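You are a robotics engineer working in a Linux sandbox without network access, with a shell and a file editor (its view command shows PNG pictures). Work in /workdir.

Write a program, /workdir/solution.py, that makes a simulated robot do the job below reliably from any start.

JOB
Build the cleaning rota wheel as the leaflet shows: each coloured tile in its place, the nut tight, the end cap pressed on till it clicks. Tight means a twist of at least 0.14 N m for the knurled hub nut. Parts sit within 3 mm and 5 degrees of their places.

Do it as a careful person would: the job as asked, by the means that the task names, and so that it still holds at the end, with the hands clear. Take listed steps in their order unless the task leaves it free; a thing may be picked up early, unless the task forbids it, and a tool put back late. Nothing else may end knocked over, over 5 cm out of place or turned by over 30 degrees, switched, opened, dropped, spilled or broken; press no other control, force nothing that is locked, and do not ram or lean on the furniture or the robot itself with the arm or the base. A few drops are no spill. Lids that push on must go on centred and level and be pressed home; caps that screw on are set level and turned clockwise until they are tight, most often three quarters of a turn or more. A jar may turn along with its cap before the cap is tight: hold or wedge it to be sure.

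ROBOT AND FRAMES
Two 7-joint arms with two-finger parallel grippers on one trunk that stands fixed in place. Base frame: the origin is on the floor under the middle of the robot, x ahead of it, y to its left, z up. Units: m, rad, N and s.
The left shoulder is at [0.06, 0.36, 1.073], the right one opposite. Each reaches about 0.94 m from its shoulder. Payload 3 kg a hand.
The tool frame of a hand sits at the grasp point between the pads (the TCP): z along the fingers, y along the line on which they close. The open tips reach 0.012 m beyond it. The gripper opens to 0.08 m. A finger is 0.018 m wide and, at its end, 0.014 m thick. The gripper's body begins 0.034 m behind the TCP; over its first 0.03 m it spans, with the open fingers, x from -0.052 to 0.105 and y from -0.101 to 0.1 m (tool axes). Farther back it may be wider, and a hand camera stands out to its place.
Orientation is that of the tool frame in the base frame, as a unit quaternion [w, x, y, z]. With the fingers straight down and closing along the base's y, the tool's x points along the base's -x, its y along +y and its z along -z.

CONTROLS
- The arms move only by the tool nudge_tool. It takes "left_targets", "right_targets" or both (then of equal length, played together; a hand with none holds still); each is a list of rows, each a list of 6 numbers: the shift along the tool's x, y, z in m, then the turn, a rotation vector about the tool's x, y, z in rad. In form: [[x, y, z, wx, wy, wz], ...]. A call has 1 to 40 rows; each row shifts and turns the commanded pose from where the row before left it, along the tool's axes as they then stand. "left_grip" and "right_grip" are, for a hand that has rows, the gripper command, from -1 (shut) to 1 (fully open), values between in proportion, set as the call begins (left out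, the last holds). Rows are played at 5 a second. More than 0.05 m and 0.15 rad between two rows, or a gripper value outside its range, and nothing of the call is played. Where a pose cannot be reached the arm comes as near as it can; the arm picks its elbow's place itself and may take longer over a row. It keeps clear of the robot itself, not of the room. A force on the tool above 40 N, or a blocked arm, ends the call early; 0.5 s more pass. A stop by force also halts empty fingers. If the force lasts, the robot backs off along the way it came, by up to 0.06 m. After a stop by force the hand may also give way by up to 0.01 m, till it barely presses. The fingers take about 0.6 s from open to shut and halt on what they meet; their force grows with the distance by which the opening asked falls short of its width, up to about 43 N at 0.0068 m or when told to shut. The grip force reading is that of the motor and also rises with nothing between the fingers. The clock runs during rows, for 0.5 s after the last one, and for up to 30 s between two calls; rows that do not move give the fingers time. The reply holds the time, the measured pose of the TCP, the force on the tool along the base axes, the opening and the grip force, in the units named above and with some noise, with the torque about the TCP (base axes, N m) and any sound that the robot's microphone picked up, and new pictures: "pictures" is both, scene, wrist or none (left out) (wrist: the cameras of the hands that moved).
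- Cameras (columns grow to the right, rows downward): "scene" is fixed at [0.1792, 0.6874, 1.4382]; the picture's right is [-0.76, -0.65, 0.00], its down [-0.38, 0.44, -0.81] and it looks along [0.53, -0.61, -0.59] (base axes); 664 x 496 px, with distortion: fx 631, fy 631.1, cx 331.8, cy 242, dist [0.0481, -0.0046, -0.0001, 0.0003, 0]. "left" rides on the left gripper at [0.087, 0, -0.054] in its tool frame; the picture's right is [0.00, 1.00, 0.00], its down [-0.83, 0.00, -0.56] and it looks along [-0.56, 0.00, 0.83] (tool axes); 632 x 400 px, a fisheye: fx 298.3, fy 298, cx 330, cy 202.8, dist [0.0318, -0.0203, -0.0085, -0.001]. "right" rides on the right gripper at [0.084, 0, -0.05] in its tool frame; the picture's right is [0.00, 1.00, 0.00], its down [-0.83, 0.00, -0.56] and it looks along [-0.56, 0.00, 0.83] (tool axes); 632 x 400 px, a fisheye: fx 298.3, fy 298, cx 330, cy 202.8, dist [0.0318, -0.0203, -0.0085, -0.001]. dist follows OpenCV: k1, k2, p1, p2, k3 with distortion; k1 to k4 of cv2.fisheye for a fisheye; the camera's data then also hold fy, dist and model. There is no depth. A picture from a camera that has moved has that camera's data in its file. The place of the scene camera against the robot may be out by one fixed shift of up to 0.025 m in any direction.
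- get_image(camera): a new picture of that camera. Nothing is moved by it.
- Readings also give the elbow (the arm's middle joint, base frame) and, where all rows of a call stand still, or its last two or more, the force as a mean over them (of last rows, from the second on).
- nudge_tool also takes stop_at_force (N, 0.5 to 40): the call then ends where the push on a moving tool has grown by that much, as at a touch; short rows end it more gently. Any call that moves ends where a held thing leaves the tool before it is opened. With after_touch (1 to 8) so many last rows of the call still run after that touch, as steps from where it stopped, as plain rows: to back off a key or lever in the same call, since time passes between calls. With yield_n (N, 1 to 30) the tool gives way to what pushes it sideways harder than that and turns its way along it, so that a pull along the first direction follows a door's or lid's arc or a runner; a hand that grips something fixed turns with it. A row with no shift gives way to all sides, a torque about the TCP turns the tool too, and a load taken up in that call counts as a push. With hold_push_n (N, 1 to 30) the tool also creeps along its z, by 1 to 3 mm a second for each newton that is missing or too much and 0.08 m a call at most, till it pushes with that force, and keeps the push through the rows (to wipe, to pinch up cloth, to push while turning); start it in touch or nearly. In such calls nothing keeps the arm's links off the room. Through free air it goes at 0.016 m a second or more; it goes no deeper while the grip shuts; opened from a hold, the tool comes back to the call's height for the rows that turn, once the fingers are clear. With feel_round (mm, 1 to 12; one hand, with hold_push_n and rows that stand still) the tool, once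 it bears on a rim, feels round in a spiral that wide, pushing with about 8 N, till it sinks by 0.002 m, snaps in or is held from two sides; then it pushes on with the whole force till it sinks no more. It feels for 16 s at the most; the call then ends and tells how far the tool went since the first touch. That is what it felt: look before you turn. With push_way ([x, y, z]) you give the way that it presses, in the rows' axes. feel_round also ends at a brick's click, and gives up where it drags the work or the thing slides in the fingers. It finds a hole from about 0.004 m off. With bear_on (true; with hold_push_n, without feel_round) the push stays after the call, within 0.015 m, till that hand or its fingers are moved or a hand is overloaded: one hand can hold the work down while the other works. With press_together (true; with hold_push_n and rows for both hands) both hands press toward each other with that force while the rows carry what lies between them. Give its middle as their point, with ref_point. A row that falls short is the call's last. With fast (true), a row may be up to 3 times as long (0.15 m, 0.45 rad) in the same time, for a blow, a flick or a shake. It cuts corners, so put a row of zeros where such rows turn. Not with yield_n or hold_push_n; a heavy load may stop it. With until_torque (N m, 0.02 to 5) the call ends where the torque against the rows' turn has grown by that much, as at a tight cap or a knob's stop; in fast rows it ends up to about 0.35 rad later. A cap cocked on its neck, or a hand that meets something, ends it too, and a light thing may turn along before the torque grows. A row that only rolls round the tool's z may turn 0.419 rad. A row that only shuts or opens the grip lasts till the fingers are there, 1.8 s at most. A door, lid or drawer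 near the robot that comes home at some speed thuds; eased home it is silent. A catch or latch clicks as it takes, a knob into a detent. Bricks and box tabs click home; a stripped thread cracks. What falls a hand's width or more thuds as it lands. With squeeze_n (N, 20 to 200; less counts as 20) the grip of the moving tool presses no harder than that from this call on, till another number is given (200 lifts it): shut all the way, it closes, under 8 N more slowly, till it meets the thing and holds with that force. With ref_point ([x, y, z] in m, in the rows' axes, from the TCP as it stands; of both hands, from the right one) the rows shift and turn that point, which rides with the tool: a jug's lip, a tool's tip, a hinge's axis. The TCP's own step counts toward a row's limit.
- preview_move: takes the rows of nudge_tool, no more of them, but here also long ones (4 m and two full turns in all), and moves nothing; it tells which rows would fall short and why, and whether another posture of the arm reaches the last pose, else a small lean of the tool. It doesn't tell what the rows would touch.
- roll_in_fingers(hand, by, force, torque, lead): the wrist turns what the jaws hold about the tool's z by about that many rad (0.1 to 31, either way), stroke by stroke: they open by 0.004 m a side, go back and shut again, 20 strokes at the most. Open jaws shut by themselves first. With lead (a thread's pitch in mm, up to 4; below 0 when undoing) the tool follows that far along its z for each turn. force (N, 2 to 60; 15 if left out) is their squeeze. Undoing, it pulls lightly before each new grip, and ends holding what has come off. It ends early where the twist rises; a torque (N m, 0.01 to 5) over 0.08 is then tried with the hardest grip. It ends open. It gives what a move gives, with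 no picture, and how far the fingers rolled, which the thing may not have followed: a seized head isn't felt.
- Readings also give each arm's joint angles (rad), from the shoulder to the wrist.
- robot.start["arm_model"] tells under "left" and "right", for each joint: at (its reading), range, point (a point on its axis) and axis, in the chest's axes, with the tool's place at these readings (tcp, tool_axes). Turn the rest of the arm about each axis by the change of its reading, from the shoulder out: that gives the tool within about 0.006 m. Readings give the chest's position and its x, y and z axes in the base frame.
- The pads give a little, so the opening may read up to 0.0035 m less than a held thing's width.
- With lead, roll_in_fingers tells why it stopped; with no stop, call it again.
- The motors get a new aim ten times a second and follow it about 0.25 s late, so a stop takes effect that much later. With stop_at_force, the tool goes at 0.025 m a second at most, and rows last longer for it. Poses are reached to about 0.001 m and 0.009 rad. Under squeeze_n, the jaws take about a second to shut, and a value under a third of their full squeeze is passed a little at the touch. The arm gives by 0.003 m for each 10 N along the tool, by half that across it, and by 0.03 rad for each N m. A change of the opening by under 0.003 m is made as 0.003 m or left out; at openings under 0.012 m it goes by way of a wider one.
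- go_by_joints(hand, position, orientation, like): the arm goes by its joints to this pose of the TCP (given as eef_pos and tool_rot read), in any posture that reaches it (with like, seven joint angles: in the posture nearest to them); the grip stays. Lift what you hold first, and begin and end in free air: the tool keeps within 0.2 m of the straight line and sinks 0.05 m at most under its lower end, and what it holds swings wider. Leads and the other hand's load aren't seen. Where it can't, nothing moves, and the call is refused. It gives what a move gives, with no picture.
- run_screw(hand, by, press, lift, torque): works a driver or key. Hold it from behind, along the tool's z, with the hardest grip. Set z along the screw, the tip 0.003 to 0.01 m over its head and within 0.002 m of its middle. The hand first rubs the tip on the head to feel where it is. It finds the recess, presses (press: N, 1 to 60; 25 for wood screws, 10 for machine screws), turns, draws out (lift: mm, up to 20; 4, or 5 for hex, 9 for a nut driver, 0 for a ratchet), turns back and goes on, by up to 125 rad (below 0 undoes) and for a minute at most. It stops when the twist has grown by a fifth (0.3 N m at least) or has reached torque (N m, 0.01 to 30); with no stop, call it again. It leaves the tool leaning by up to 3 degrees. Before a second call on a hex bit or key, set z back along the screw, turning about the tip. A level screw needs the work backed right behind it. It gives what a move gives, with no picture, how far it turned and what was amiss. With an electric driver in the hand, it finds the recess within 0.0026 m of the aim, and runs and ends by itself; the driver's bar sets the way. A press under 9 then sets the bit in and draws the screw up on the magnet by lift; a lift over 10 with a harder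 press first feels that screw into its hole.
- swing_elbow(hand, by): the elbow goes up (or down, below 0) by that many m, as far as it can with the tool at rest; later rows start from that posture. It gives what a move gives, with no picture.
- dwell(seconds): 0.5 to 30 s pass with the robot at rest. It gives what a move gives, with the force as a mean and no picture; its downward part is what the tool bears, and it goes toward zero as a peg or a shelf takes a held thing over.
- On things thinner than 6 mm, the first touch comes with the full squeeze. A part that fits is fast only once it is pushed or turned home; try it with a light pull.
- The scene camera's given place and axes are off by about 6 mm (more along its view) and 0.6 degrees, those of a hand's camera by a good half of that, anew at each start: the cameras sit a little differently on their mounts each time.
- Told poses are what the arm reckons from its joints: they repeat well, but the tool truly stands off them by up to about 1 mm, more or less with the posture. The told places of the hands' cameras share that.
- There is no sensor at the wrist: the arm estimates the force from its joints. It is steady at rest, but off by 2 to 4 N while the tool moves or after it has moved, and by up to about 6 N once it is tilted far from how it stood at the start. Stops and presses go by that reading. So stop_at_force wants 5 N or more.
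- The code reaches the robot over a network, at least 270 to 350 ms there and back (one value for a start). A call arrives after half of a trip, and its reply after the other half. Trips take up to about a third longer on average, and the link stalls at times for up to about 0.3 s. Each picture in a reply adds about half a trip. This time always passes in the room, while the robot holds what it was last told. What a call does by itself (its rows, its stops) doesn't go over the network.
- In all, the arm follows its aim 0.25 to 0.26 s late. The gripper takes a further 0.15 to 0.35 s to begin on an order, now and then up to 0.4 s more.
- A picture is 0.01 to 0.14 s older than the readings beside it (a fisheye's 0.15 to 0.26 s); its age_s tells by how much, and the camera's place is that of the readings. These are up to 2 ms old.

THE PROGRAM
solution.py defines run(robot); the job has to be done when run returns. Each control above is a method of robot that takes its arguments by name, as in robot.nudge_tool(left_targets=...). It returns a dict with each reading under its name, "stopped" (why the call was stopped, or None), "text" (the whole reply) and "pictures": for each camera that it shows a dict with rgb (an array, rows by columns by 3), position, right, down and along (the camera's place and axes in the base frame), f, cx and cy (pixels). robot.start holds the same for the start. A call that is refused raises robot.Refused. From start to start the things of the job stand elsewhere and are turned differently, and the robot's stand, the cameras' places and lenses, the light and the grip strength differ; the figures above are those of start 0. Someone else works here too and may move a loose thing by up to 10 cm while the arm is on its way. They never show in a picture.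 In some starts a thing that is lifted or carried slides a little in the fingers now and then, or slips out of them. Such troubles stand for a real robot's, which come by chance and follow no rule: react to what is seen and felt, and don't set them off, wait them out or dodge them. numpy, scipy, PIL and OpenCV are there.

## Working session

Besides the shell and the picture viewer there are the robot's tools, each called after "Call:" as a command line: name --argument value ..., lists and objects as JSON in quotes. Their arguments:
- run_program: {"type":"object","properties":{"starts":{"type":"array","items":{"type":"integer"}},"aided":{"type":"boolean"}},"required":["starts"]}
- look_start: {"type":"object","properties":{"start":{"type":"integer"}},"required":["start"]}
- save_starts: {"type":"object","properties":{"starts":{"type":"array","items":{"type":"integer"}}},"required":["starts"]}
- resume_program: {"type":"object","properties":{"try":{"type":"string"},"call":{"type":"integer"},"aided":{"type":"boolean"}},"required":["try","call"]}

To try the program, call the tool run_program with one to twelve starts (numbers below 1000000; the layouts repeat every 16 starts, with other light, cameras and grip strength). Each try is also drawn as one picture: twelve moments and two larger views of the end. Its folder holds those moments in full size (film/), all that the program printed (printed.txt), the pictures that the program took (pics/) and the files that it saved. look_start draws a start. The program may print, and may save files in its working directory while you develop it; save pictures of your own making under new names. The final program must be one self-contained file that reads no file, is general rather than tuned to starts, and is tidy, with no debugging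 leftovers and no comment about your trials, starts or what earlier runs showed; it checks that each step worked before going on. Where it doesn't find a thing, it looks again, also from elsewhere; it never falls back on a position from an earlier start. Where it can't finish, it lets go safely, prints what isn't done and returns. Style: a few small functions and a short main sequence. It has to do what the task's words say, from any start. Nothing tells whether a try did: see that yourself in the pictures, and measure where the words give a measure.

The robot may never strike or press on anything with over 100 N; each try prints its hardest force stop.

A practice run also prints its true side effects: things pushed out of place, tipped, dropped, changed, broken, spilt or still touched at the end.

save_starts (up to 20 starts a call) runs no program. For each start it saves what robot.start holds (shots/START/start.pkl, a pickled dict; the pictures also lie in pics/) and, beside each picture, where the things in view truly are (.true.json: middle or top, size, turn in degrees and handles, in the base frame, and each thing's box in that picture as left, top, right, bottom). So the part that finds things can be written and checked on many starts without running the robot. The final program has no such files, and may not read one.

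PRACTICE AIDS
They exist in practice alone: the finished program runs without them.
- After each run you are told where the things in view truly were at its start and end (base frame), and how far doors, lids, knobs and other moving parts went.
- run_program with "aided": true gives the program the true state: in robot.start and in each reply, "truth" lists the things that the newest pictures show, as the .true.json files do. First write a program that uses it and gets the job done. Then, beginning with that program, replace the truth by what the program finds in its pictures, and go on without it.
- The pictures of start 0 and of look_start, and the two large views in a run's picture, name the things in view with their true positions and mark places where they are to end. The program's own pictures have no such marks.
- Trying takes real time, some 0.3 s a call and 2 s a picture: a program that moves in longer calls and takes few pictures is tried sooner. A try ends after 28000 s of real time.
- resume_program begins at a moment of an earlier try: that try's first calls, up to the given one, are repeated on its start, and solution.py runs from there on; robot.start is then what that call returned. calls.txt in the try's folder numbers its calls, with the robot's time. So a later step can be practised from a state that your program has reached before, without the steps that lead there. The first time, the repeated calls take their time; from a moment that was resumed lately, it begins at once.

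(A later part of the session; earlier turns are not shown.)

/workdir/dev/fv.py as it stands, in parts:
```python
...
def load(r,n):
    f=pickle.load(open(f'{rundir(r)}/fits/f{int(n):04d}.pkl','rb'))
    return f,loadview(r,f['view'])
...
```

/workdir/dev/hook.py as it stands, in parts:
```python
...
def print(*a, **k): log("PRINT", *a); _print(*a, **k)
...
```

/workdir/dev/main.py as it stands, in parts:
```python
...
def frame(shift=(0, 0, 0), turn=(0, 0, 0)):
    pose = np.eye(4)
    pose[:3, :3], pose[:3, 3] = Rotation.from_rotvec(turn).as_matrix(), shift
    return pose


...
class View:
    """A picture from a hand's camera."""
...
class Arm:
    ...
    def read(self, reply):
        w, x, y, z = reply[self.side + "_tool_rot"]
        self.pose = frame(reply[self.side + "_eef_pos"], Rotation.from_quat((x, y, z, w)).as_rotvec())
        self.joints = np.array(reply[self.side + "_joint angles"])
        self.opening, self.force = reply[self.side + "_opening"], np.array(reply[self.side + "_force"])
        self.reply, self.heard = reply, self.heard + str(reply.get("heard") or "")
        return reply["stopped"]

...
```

View /workdir/runs/033_start71/film.png

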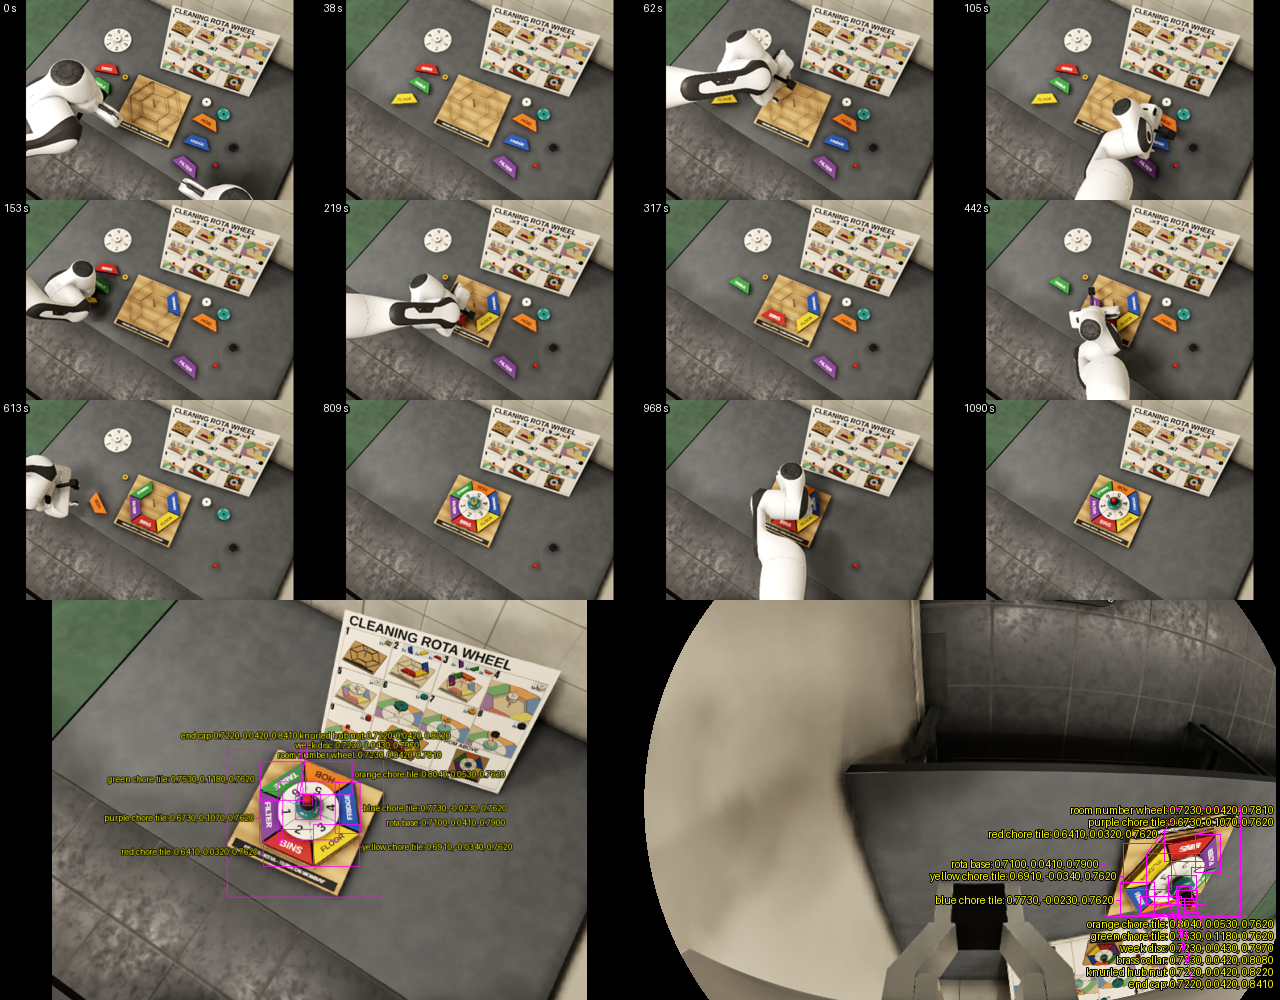

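```bash
cd /workdir; ls pics shots/0 shots/0/pics | head -40; ls runs | head -8; python3 - <<'EOF'
import glob,json,numpy as np,cv2
# find hand pictures that see the leaflet largest
best=[]
for fn in glob.glob('/workdir/runs/00[1-4]*/pics/*.json')+glob.glob('/workdir/runs/033*/pics/*.json'):
    if 'true' in fn or 'scene' in fn: continue
    j=json.load(open(fn)); p=np.array(j['position']); a=np.array(j['along'])
    d=np.array([1.02,-0.03,0.79])-p; n=np.linalg.norm(d)
    if d@a/n>0.8: best.append((n,fn))
print(sorted(best)[:10])
EOF
```

```text
pics:
a.png
b.png
leaf1.png
leaf13.png
m_left0.png
m_left1.png
m_right0.png
m_right1.png
m_scene0.png
m_scene1.png

shots/0:
pics
start.pkl

shots/0/pics:
000_left.json
000_left.png
000_left.true.json
000_right.json
000_right.png
000_right.true.json
000_scene.json
000_scene.png
000_scene.true.json
002_start1
003_start0
004_start0
005_start12
006_start0
007_start0
008_start4
009_start4
[(np.float64(0.31816131128721475), '/workdir/runs/003_start0/pics/010_left.json'), (np.float64(0.318279531230018), '/workdir/runs/003_start0/pics/009_left.json'), (np.float64(0.31929162218886986), '/workdir/runs/003_start0/pics/008_left.json'), (np.float64(0.31977897054059073), '/workdir/runs/003_start0/pics/007_left.json'), (np.float64(0.32167185142626326), '/workdir/runs/003_start0/pics/005_left.json'), (np.float64(0.32195729530482764), '/workdir/runs/003_start0/pics/003_left.json'), (np.float64(0.3219897203328081), '/workdir/runs/003_start0/pics/004_left.json'), (np.float64(0.3222299023988928), '/workdir/runs/003_start0/pics/002_left.json'), (np.float64(0.3414861929858951), '/workdir/runs/003_start0/pics/001_left.json'), (np.float64(0.37576229188144994), '/workdir/runs/033_start81/pics/459_left.json')]
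```

```bash
cd /workdir; python3 - <<'EOF'
import glob,json,numpy as np,cv2,pickle,sys
sys.argv=['x']; __name__='x'
exec(open('/workdir/dev/fv.py').read())
# rectify the leaflet from many hand pictures of one try and average
class A: pass
def view_of(fn):
    j=json.load(open(fn)); j['rgb']=cv2.imread(fn[:-5]+'.png')[...,::-1].copy()
    for k in ('f','fy','cx','cy'):
        if k not in j: j[k]=j.get('fx',j.get('f'))
    return View(j,types.SimpleNamespace(pose=frame((0,0,5)),opening=0.08,mount_error=np.eye(4)))
print(json.load(open('runs/003_start0/pics/010_left.json')).keys())
ims=[cv2.imread(f) for f in ('runs/003_start0/pics/010_left.png','runs/033_start81/pics/459_left.png')]
cv2.imwrite('/tmp/v.png',np.vstack([cv2.resize(i,None,fx=2,fy=2,interpolation=cv2.INTER_CUBIC) for i in ims]))
EOF
```

```text
dict_keys(['position', 'right', 'down', 'along', 'f', 'cx', 'cy', 'fy', 'dist', 'model', 'age_s'])
```

View /tmp/v.png

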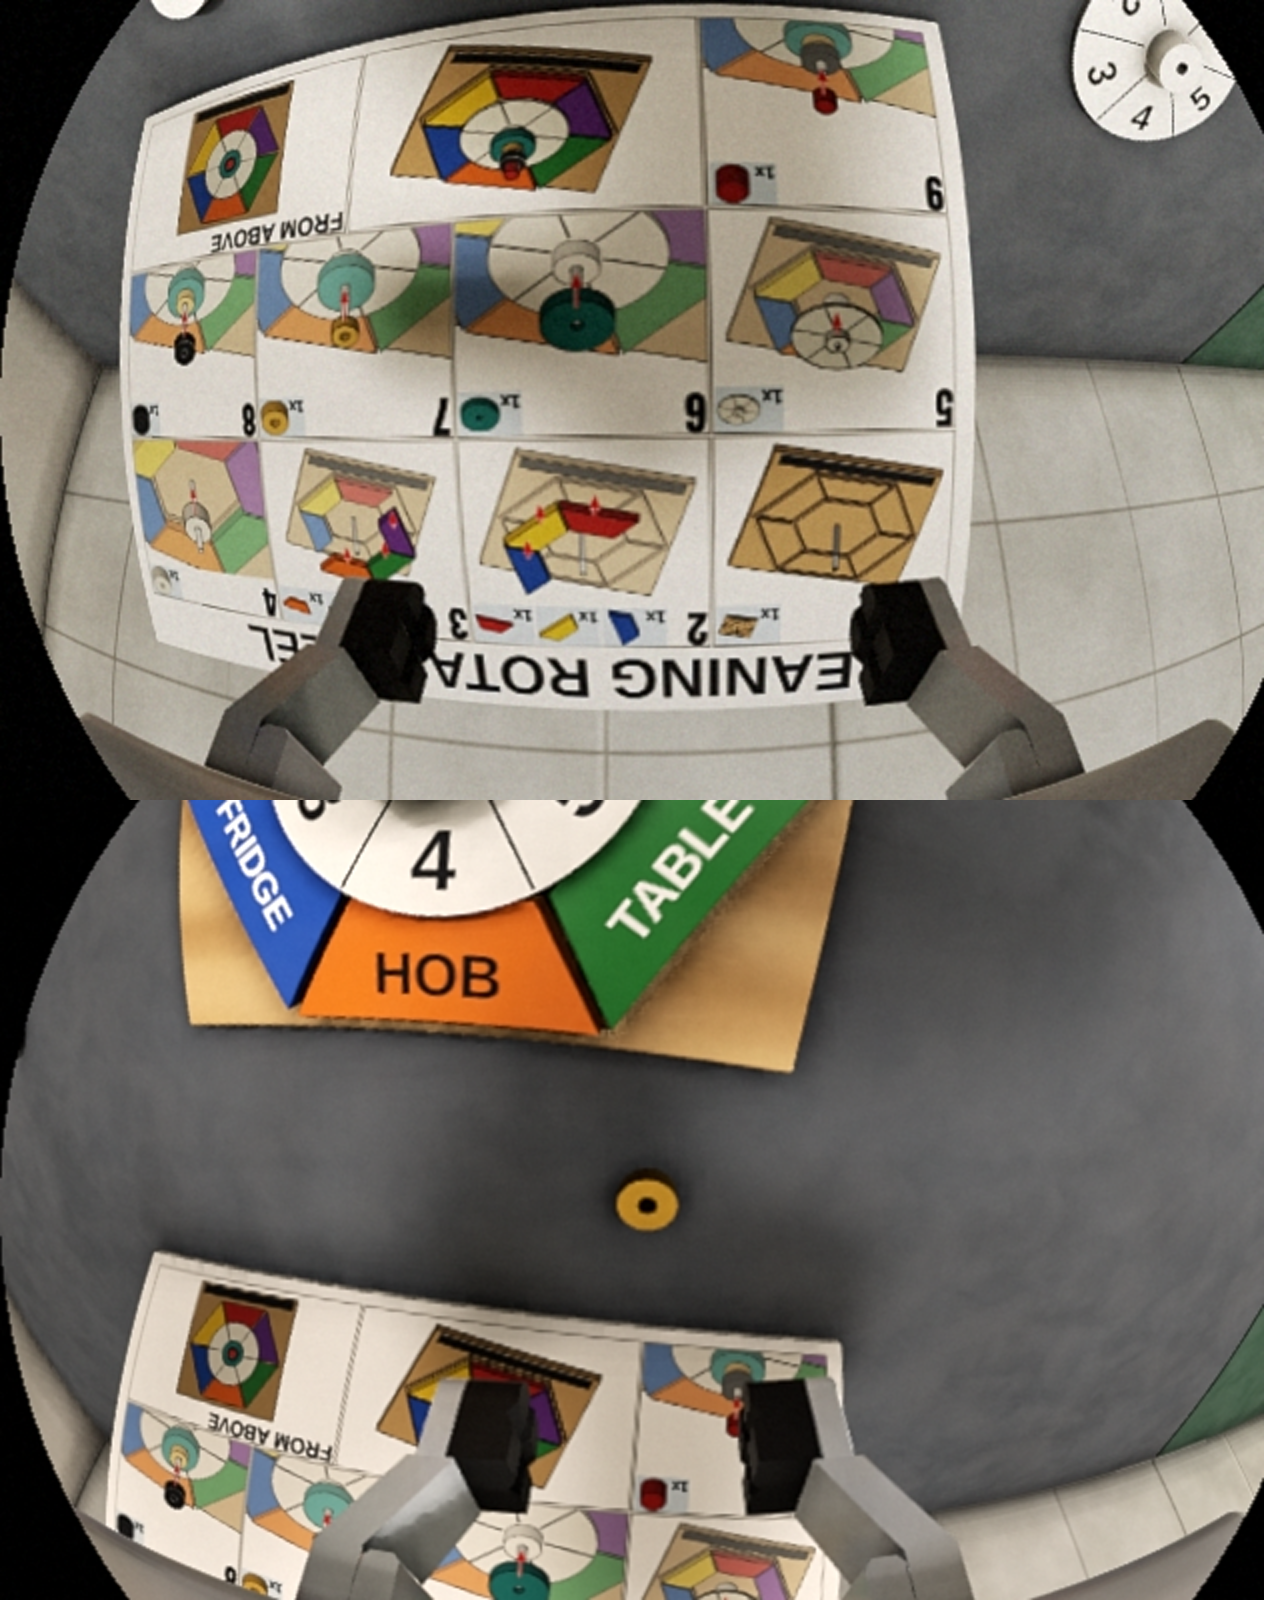

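View /workdir/pics/leaf1.png

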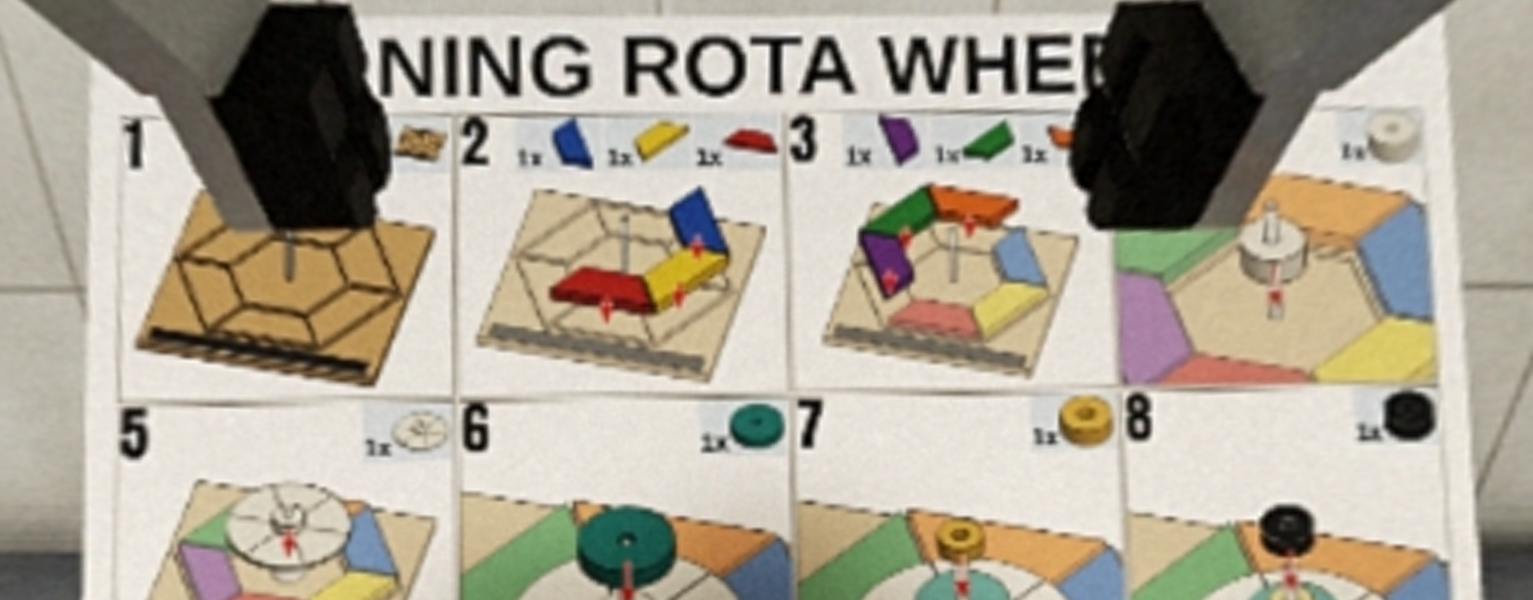

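```bash
cd /workdir; cat runs/033_start73/printed.txt | cut -c1-300; cat > /tmp/m.py <<'EOF'
import numpy as np
# start: base(x,y,yaw); red, yellow, blue, orange, green, purple (x,y,yaw); wheel, disc (x,y,yaw); collar, nut, cap (x,y)
E={71:[(.710,.041,-83),(.641,.032,-82),(.691,-.034,-23),(.773,-.023,38),(.804,.053,97),(.753,.118,157),(.673,.107,-142),(.723,.042,-142),(.723,.043,-85),(.723,.042),(.722,.042),(.722,.042)],
72:[(.738,.061,-106),(.671,.080,-106),(.690,0,-46),(.769,-.023,14),(.829,.033,74),(.809,.114,134),(.730,.137,-166),(.750,.057,-106),(.750,.057,-107),(.750,.057),(.750,.057),(.750,.057)],
73:[(.707,.099,-88),(.637,.096,-88),(.680,.027,-28),(.762,.029,32),(.802,.101,92),(.758,.172,152),(.675,.169,-148),(.719,.099,-25),(.719,.099,-86),(.719,.099),(.719,.099),(.719,.099)],
74:[(.742,.057,-111),(.676,.082,-111),(.688,.001,-51),(.765,-.030,9),(.830,.022,69),(.817,.104,129),(.740,.134,-171),(.753,.052,-112),(.753,.053,-113),(.753,.052),(.753,.052),(.753,.052)],
75:[(.719,.054,-103),(.650,.070,-103),(.674,-.009,-43),(.754,-.028,17),(.811,.032,77),(.787,.112,137),(.707,.130,-163),(.731,.051,-103),(.730,.051,-103),(.731,.051),(.731,.051),(.731,.051)],
76:[(.740,.051,-88),(.670,.049,-89),(.713,-.021,-28),(.796,-.019,32),(.835,.054,92),(.792,.124,152),(.709,.122,-148),(.752,.052,-88),(.752,.052,-88),(.752,.052),(.752,.051),(.752,.051)],
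77:[(.690,.064,-88),(.619,.060,-88),(.663,-.008,-28),(.745,-.005,32),(.784,.068,92),(.740,.137,152),(.658,.133,-148),(.702,.064,-88),(.702,.064,-87),(.702,.064),(.702,.064),(.702,.064)],
78:[(.680,.064,-88),(.610,.062,-88),(.654,-.008,-28),(.736,-.005,32),(.775,.068,92),(.731,.138,152),(.649,.134,-148),(.693,.064,-87),(.693,.064,-91),(.693,.064),(.692,.065),(.692,.065)],
79:[(.718,.051,-101),(.648,.065,-101),(.675,-.013,-41),(.755,-.029,19),(.810,.033,79),(.783,.111,139),(.702,.127,-161),(.729,.049,-101),(.729,.049,-101),(.729,.049),(.729,.049),(.729,.049)],
80:[(.680,.036,-97),(.611,.045,-97),(.643,-.031,-37),(.725,-.041,23),(.774,.025,83),(.741,.101,143),(.660,.110,-157),(.692,.035,-94),(.692,.035,-94),(.692,.035),(.692,.035),(.692,.035)],
81:[(.686,.063,-100),(.617,.074,-100),(.645,-.003,-40),(.726,-.017,20),(.779,.047,80),(.751,.124,140),(.669,.138,-160),(.697,.061,-99),(.698,.061,-99),(.698,.061),(.698,.061),(.698,.061)],
82:[(.732,.070,-103),(.664,.086,-103),(.688,.007,-43),(.767,-.012,17),(.824,.048,77),(.800,.128,137),(.719,.146,-163),(.745,.067,-103),(.744,.068,-104),(.744,.067),(.744,.067),(.744,.067)]}
u=lambda a:np.array([np.cos(np.radians(a)),np.sin(np.radians(a))]); w=lambda a,m:(a+m/2)%m-m/2
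for s,e in E.items():
    h=e[0][2]+90; post=np.array(e[0][:2])+0.012*u(h)
    t=[(np.linalg.norm(np.array(p[:2])-post-0.08225*u(h+180+60*i))*1e3,abs(w(p[2]-e[0][2]-60*i,360))) for i,p in enumerate(e[1:7])]
    print(s,'tiles %.1f mm %d deg'%tuple(np.max(t,0)),'| rings %.1f mm'%max(np.linalg.norm(np.array(p[:2])-post)*1e3 for p in e[7:]),'| wheel',w(e[7][2]-e[0][2],60),'disc',w(e[8][2]-e[0][2],90))
EOF
python3 /tmp/m.py
python3 - <<'EOF'
import cv2,numpy as np,glob
rows=[]
for s in (73,82):
    f=sorted(glob.glob(f'/workdir/runs/033_start{s}/film/*.png'))
    ims=[]
    for fn in f[:3]+f[-1:]:
        i=cv2.resize(cv2.imread(fn),(440,330)); cv2.putText(i,f'{s} '+fn.split('_')[-1][:-4],(5,20),0,0.7,(0,255,255),2); ims.append(i)
    rows.append(np.hstack(ims))
cv2.imwrite('/tmp/v.png',np.vstack(rows))
ims=[]
for s in range(71,83):
    i=cv2.imread(sorted(glob.glob(f'/workdir/runs/033_start{s}/film/*.png'))[-1]); H,W=i.shape[:2]
    i=cv2.resize(i[int(H*.2):int(H*.85),int(W*.25):int(W*.75)],(400,390),interpolation=cv2.INTER_CUBIC); cv2.putText(i,str(s),(5,20),0,0.7,(0,255,255),2); ims.append(i)
cv2.imwrite('/tmp/w.png',np.vstack([np.hstack(ims[i:i+4]) for i in (0,4,8)]))
EOF
```

```text
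71 tiles 1.6 mm 1 deg | rings 1.2 mm | wheel 1.0 disc -2.0
72 tiles 2.1 mm 0 deg | rings 0.8 mm | wheel 0.0 disc -1.0
73 tiles 1.5 mm 0 deg | rings 0.4 mm | wheel 3.0 disc 2.0
74 tiles 1.8 mm 0 deg | rings 0.7 mm | wheel -1.0 disc -2.0
75 tiles 1.0 mm 0 deg | rings 0.8 mm | wheel 0.0 disc 0.0
76 tiles 1.4 mm 1 deg | rings 0.6 mm | wheel 0.0 disc 0.0
77 tiles 1.7 mm 0 deg | rings 0.4 mm | wheel 0.0 disc 1.0
78 tiles 1.1 mm 0 deg | rings 1.1 mm | wheel 1.0 disc -3.0
79 tiles 1.6 mm 0 deg | rings 0.8 mm | wheel 0.0 disc 0.0
80 tiles 1.0 mm 0 deg | rings 0.5 mm | wheel 3.0 disc 3.0
81 tiles 1.2 mm 0 deg | rings 0.8 mm | wheel 1.0 disc 1.0
82 tiles 1.0 mm 0 deg | rings 1.3 mm | wheel 0.0 disc -1.0
```

View /tmp/v.png

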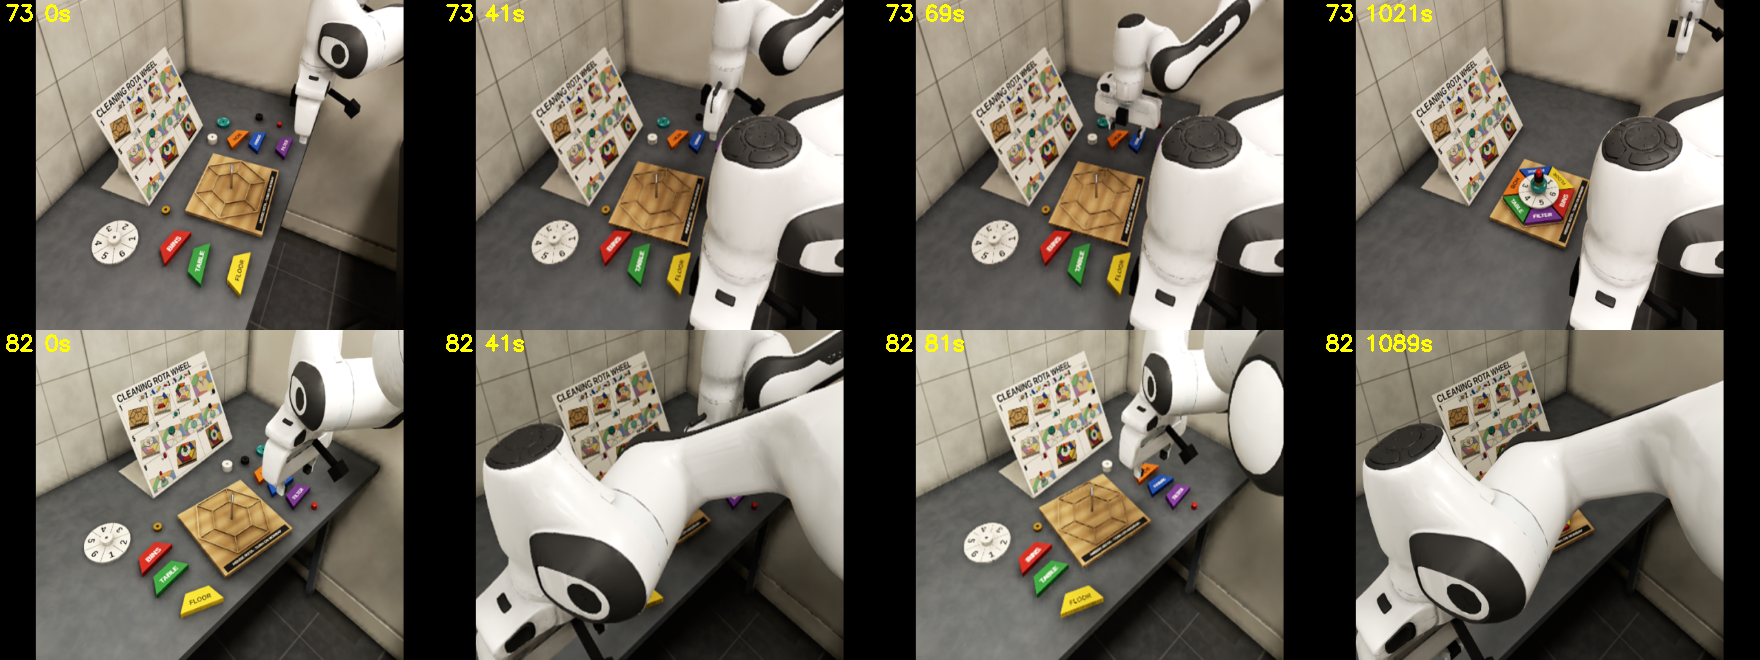

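View /tmp/w.png

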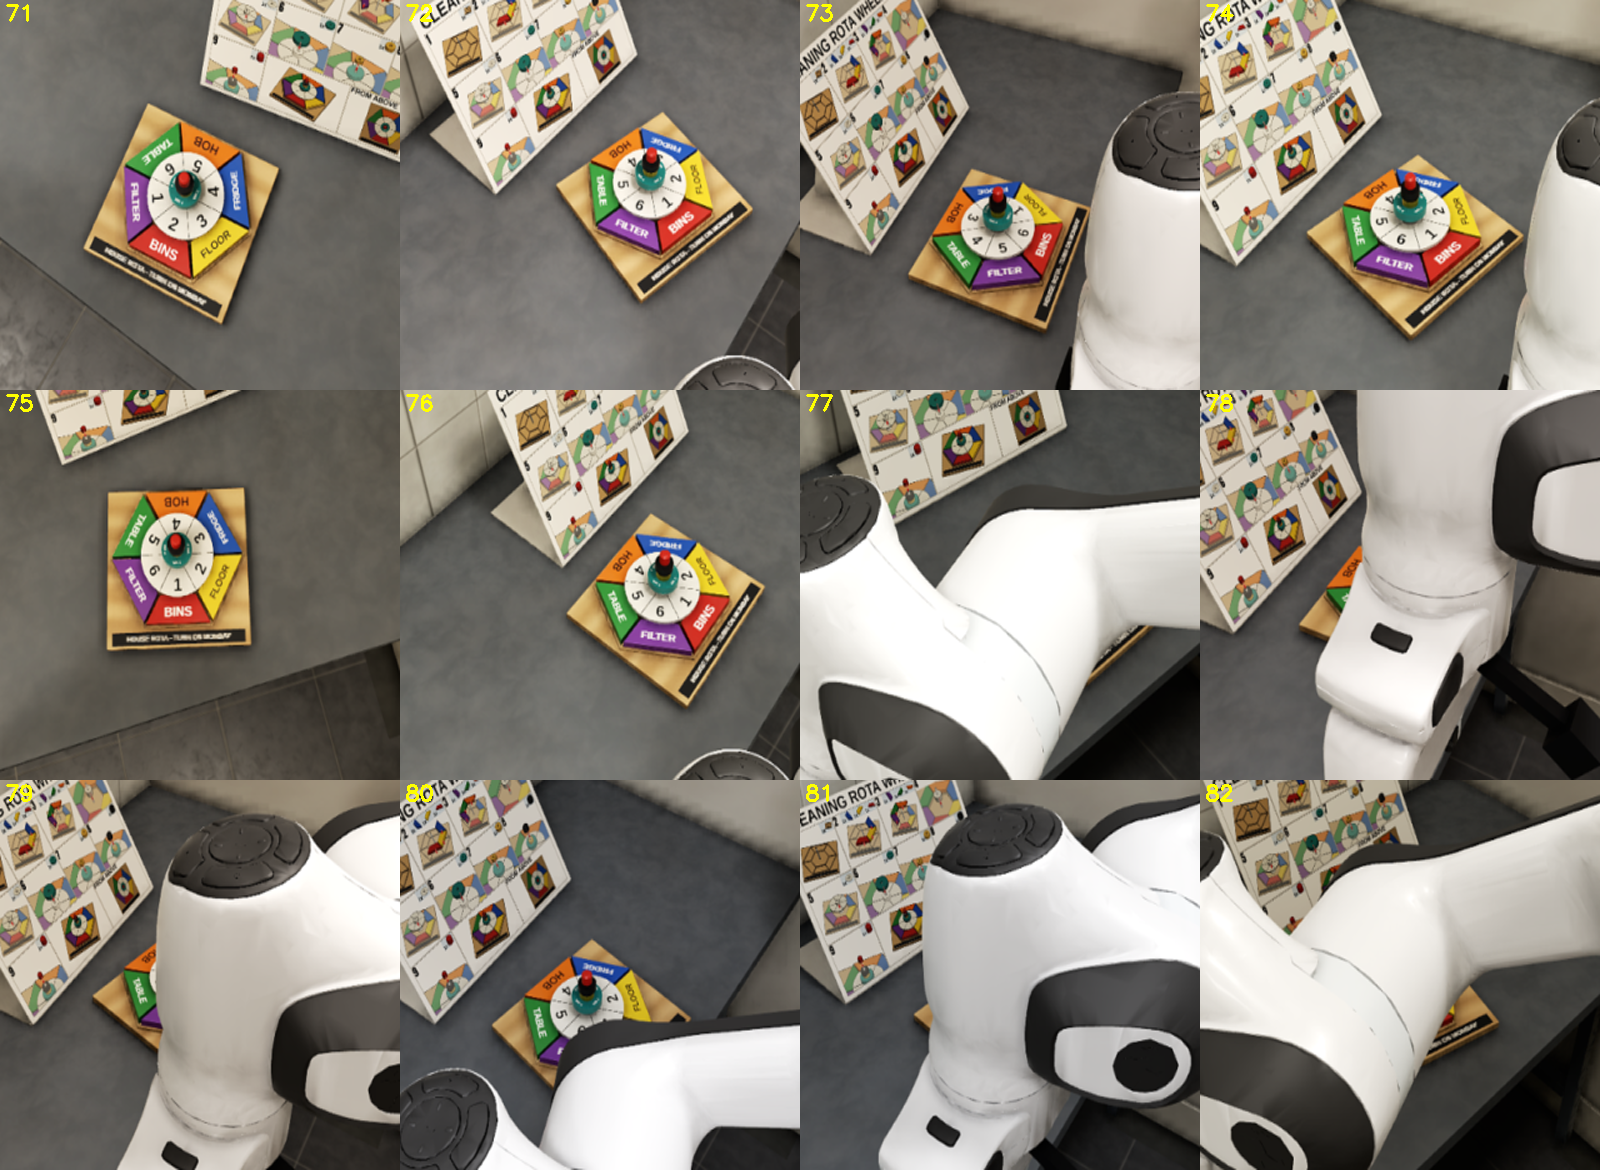

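```bash
cd /workdir; python3 - <<'EOF'
import cv2,numpy as np,glob
ims=[]
for s in (77,78,79,80,81,82):
    f=[x for x in sorted(glob.glob(f'/workdir/runs/033_start{s}/pics/*.png')) if 'scene' not in x][-1]
    i=cv2.imread(f); cv2.putText(i,str(s),(5,20),0,0.7,(0,255,255),2); ims.append(cv2.resize(i,(506,320)))
cv2.imwrite('/tmp/v.png',np.vstack([np.hstack(ims[:3]),np.hstack(ims[3:])]))
EOF
cmp solution.py runs/033_start82/solution.py && echo same
```

```text
same
```

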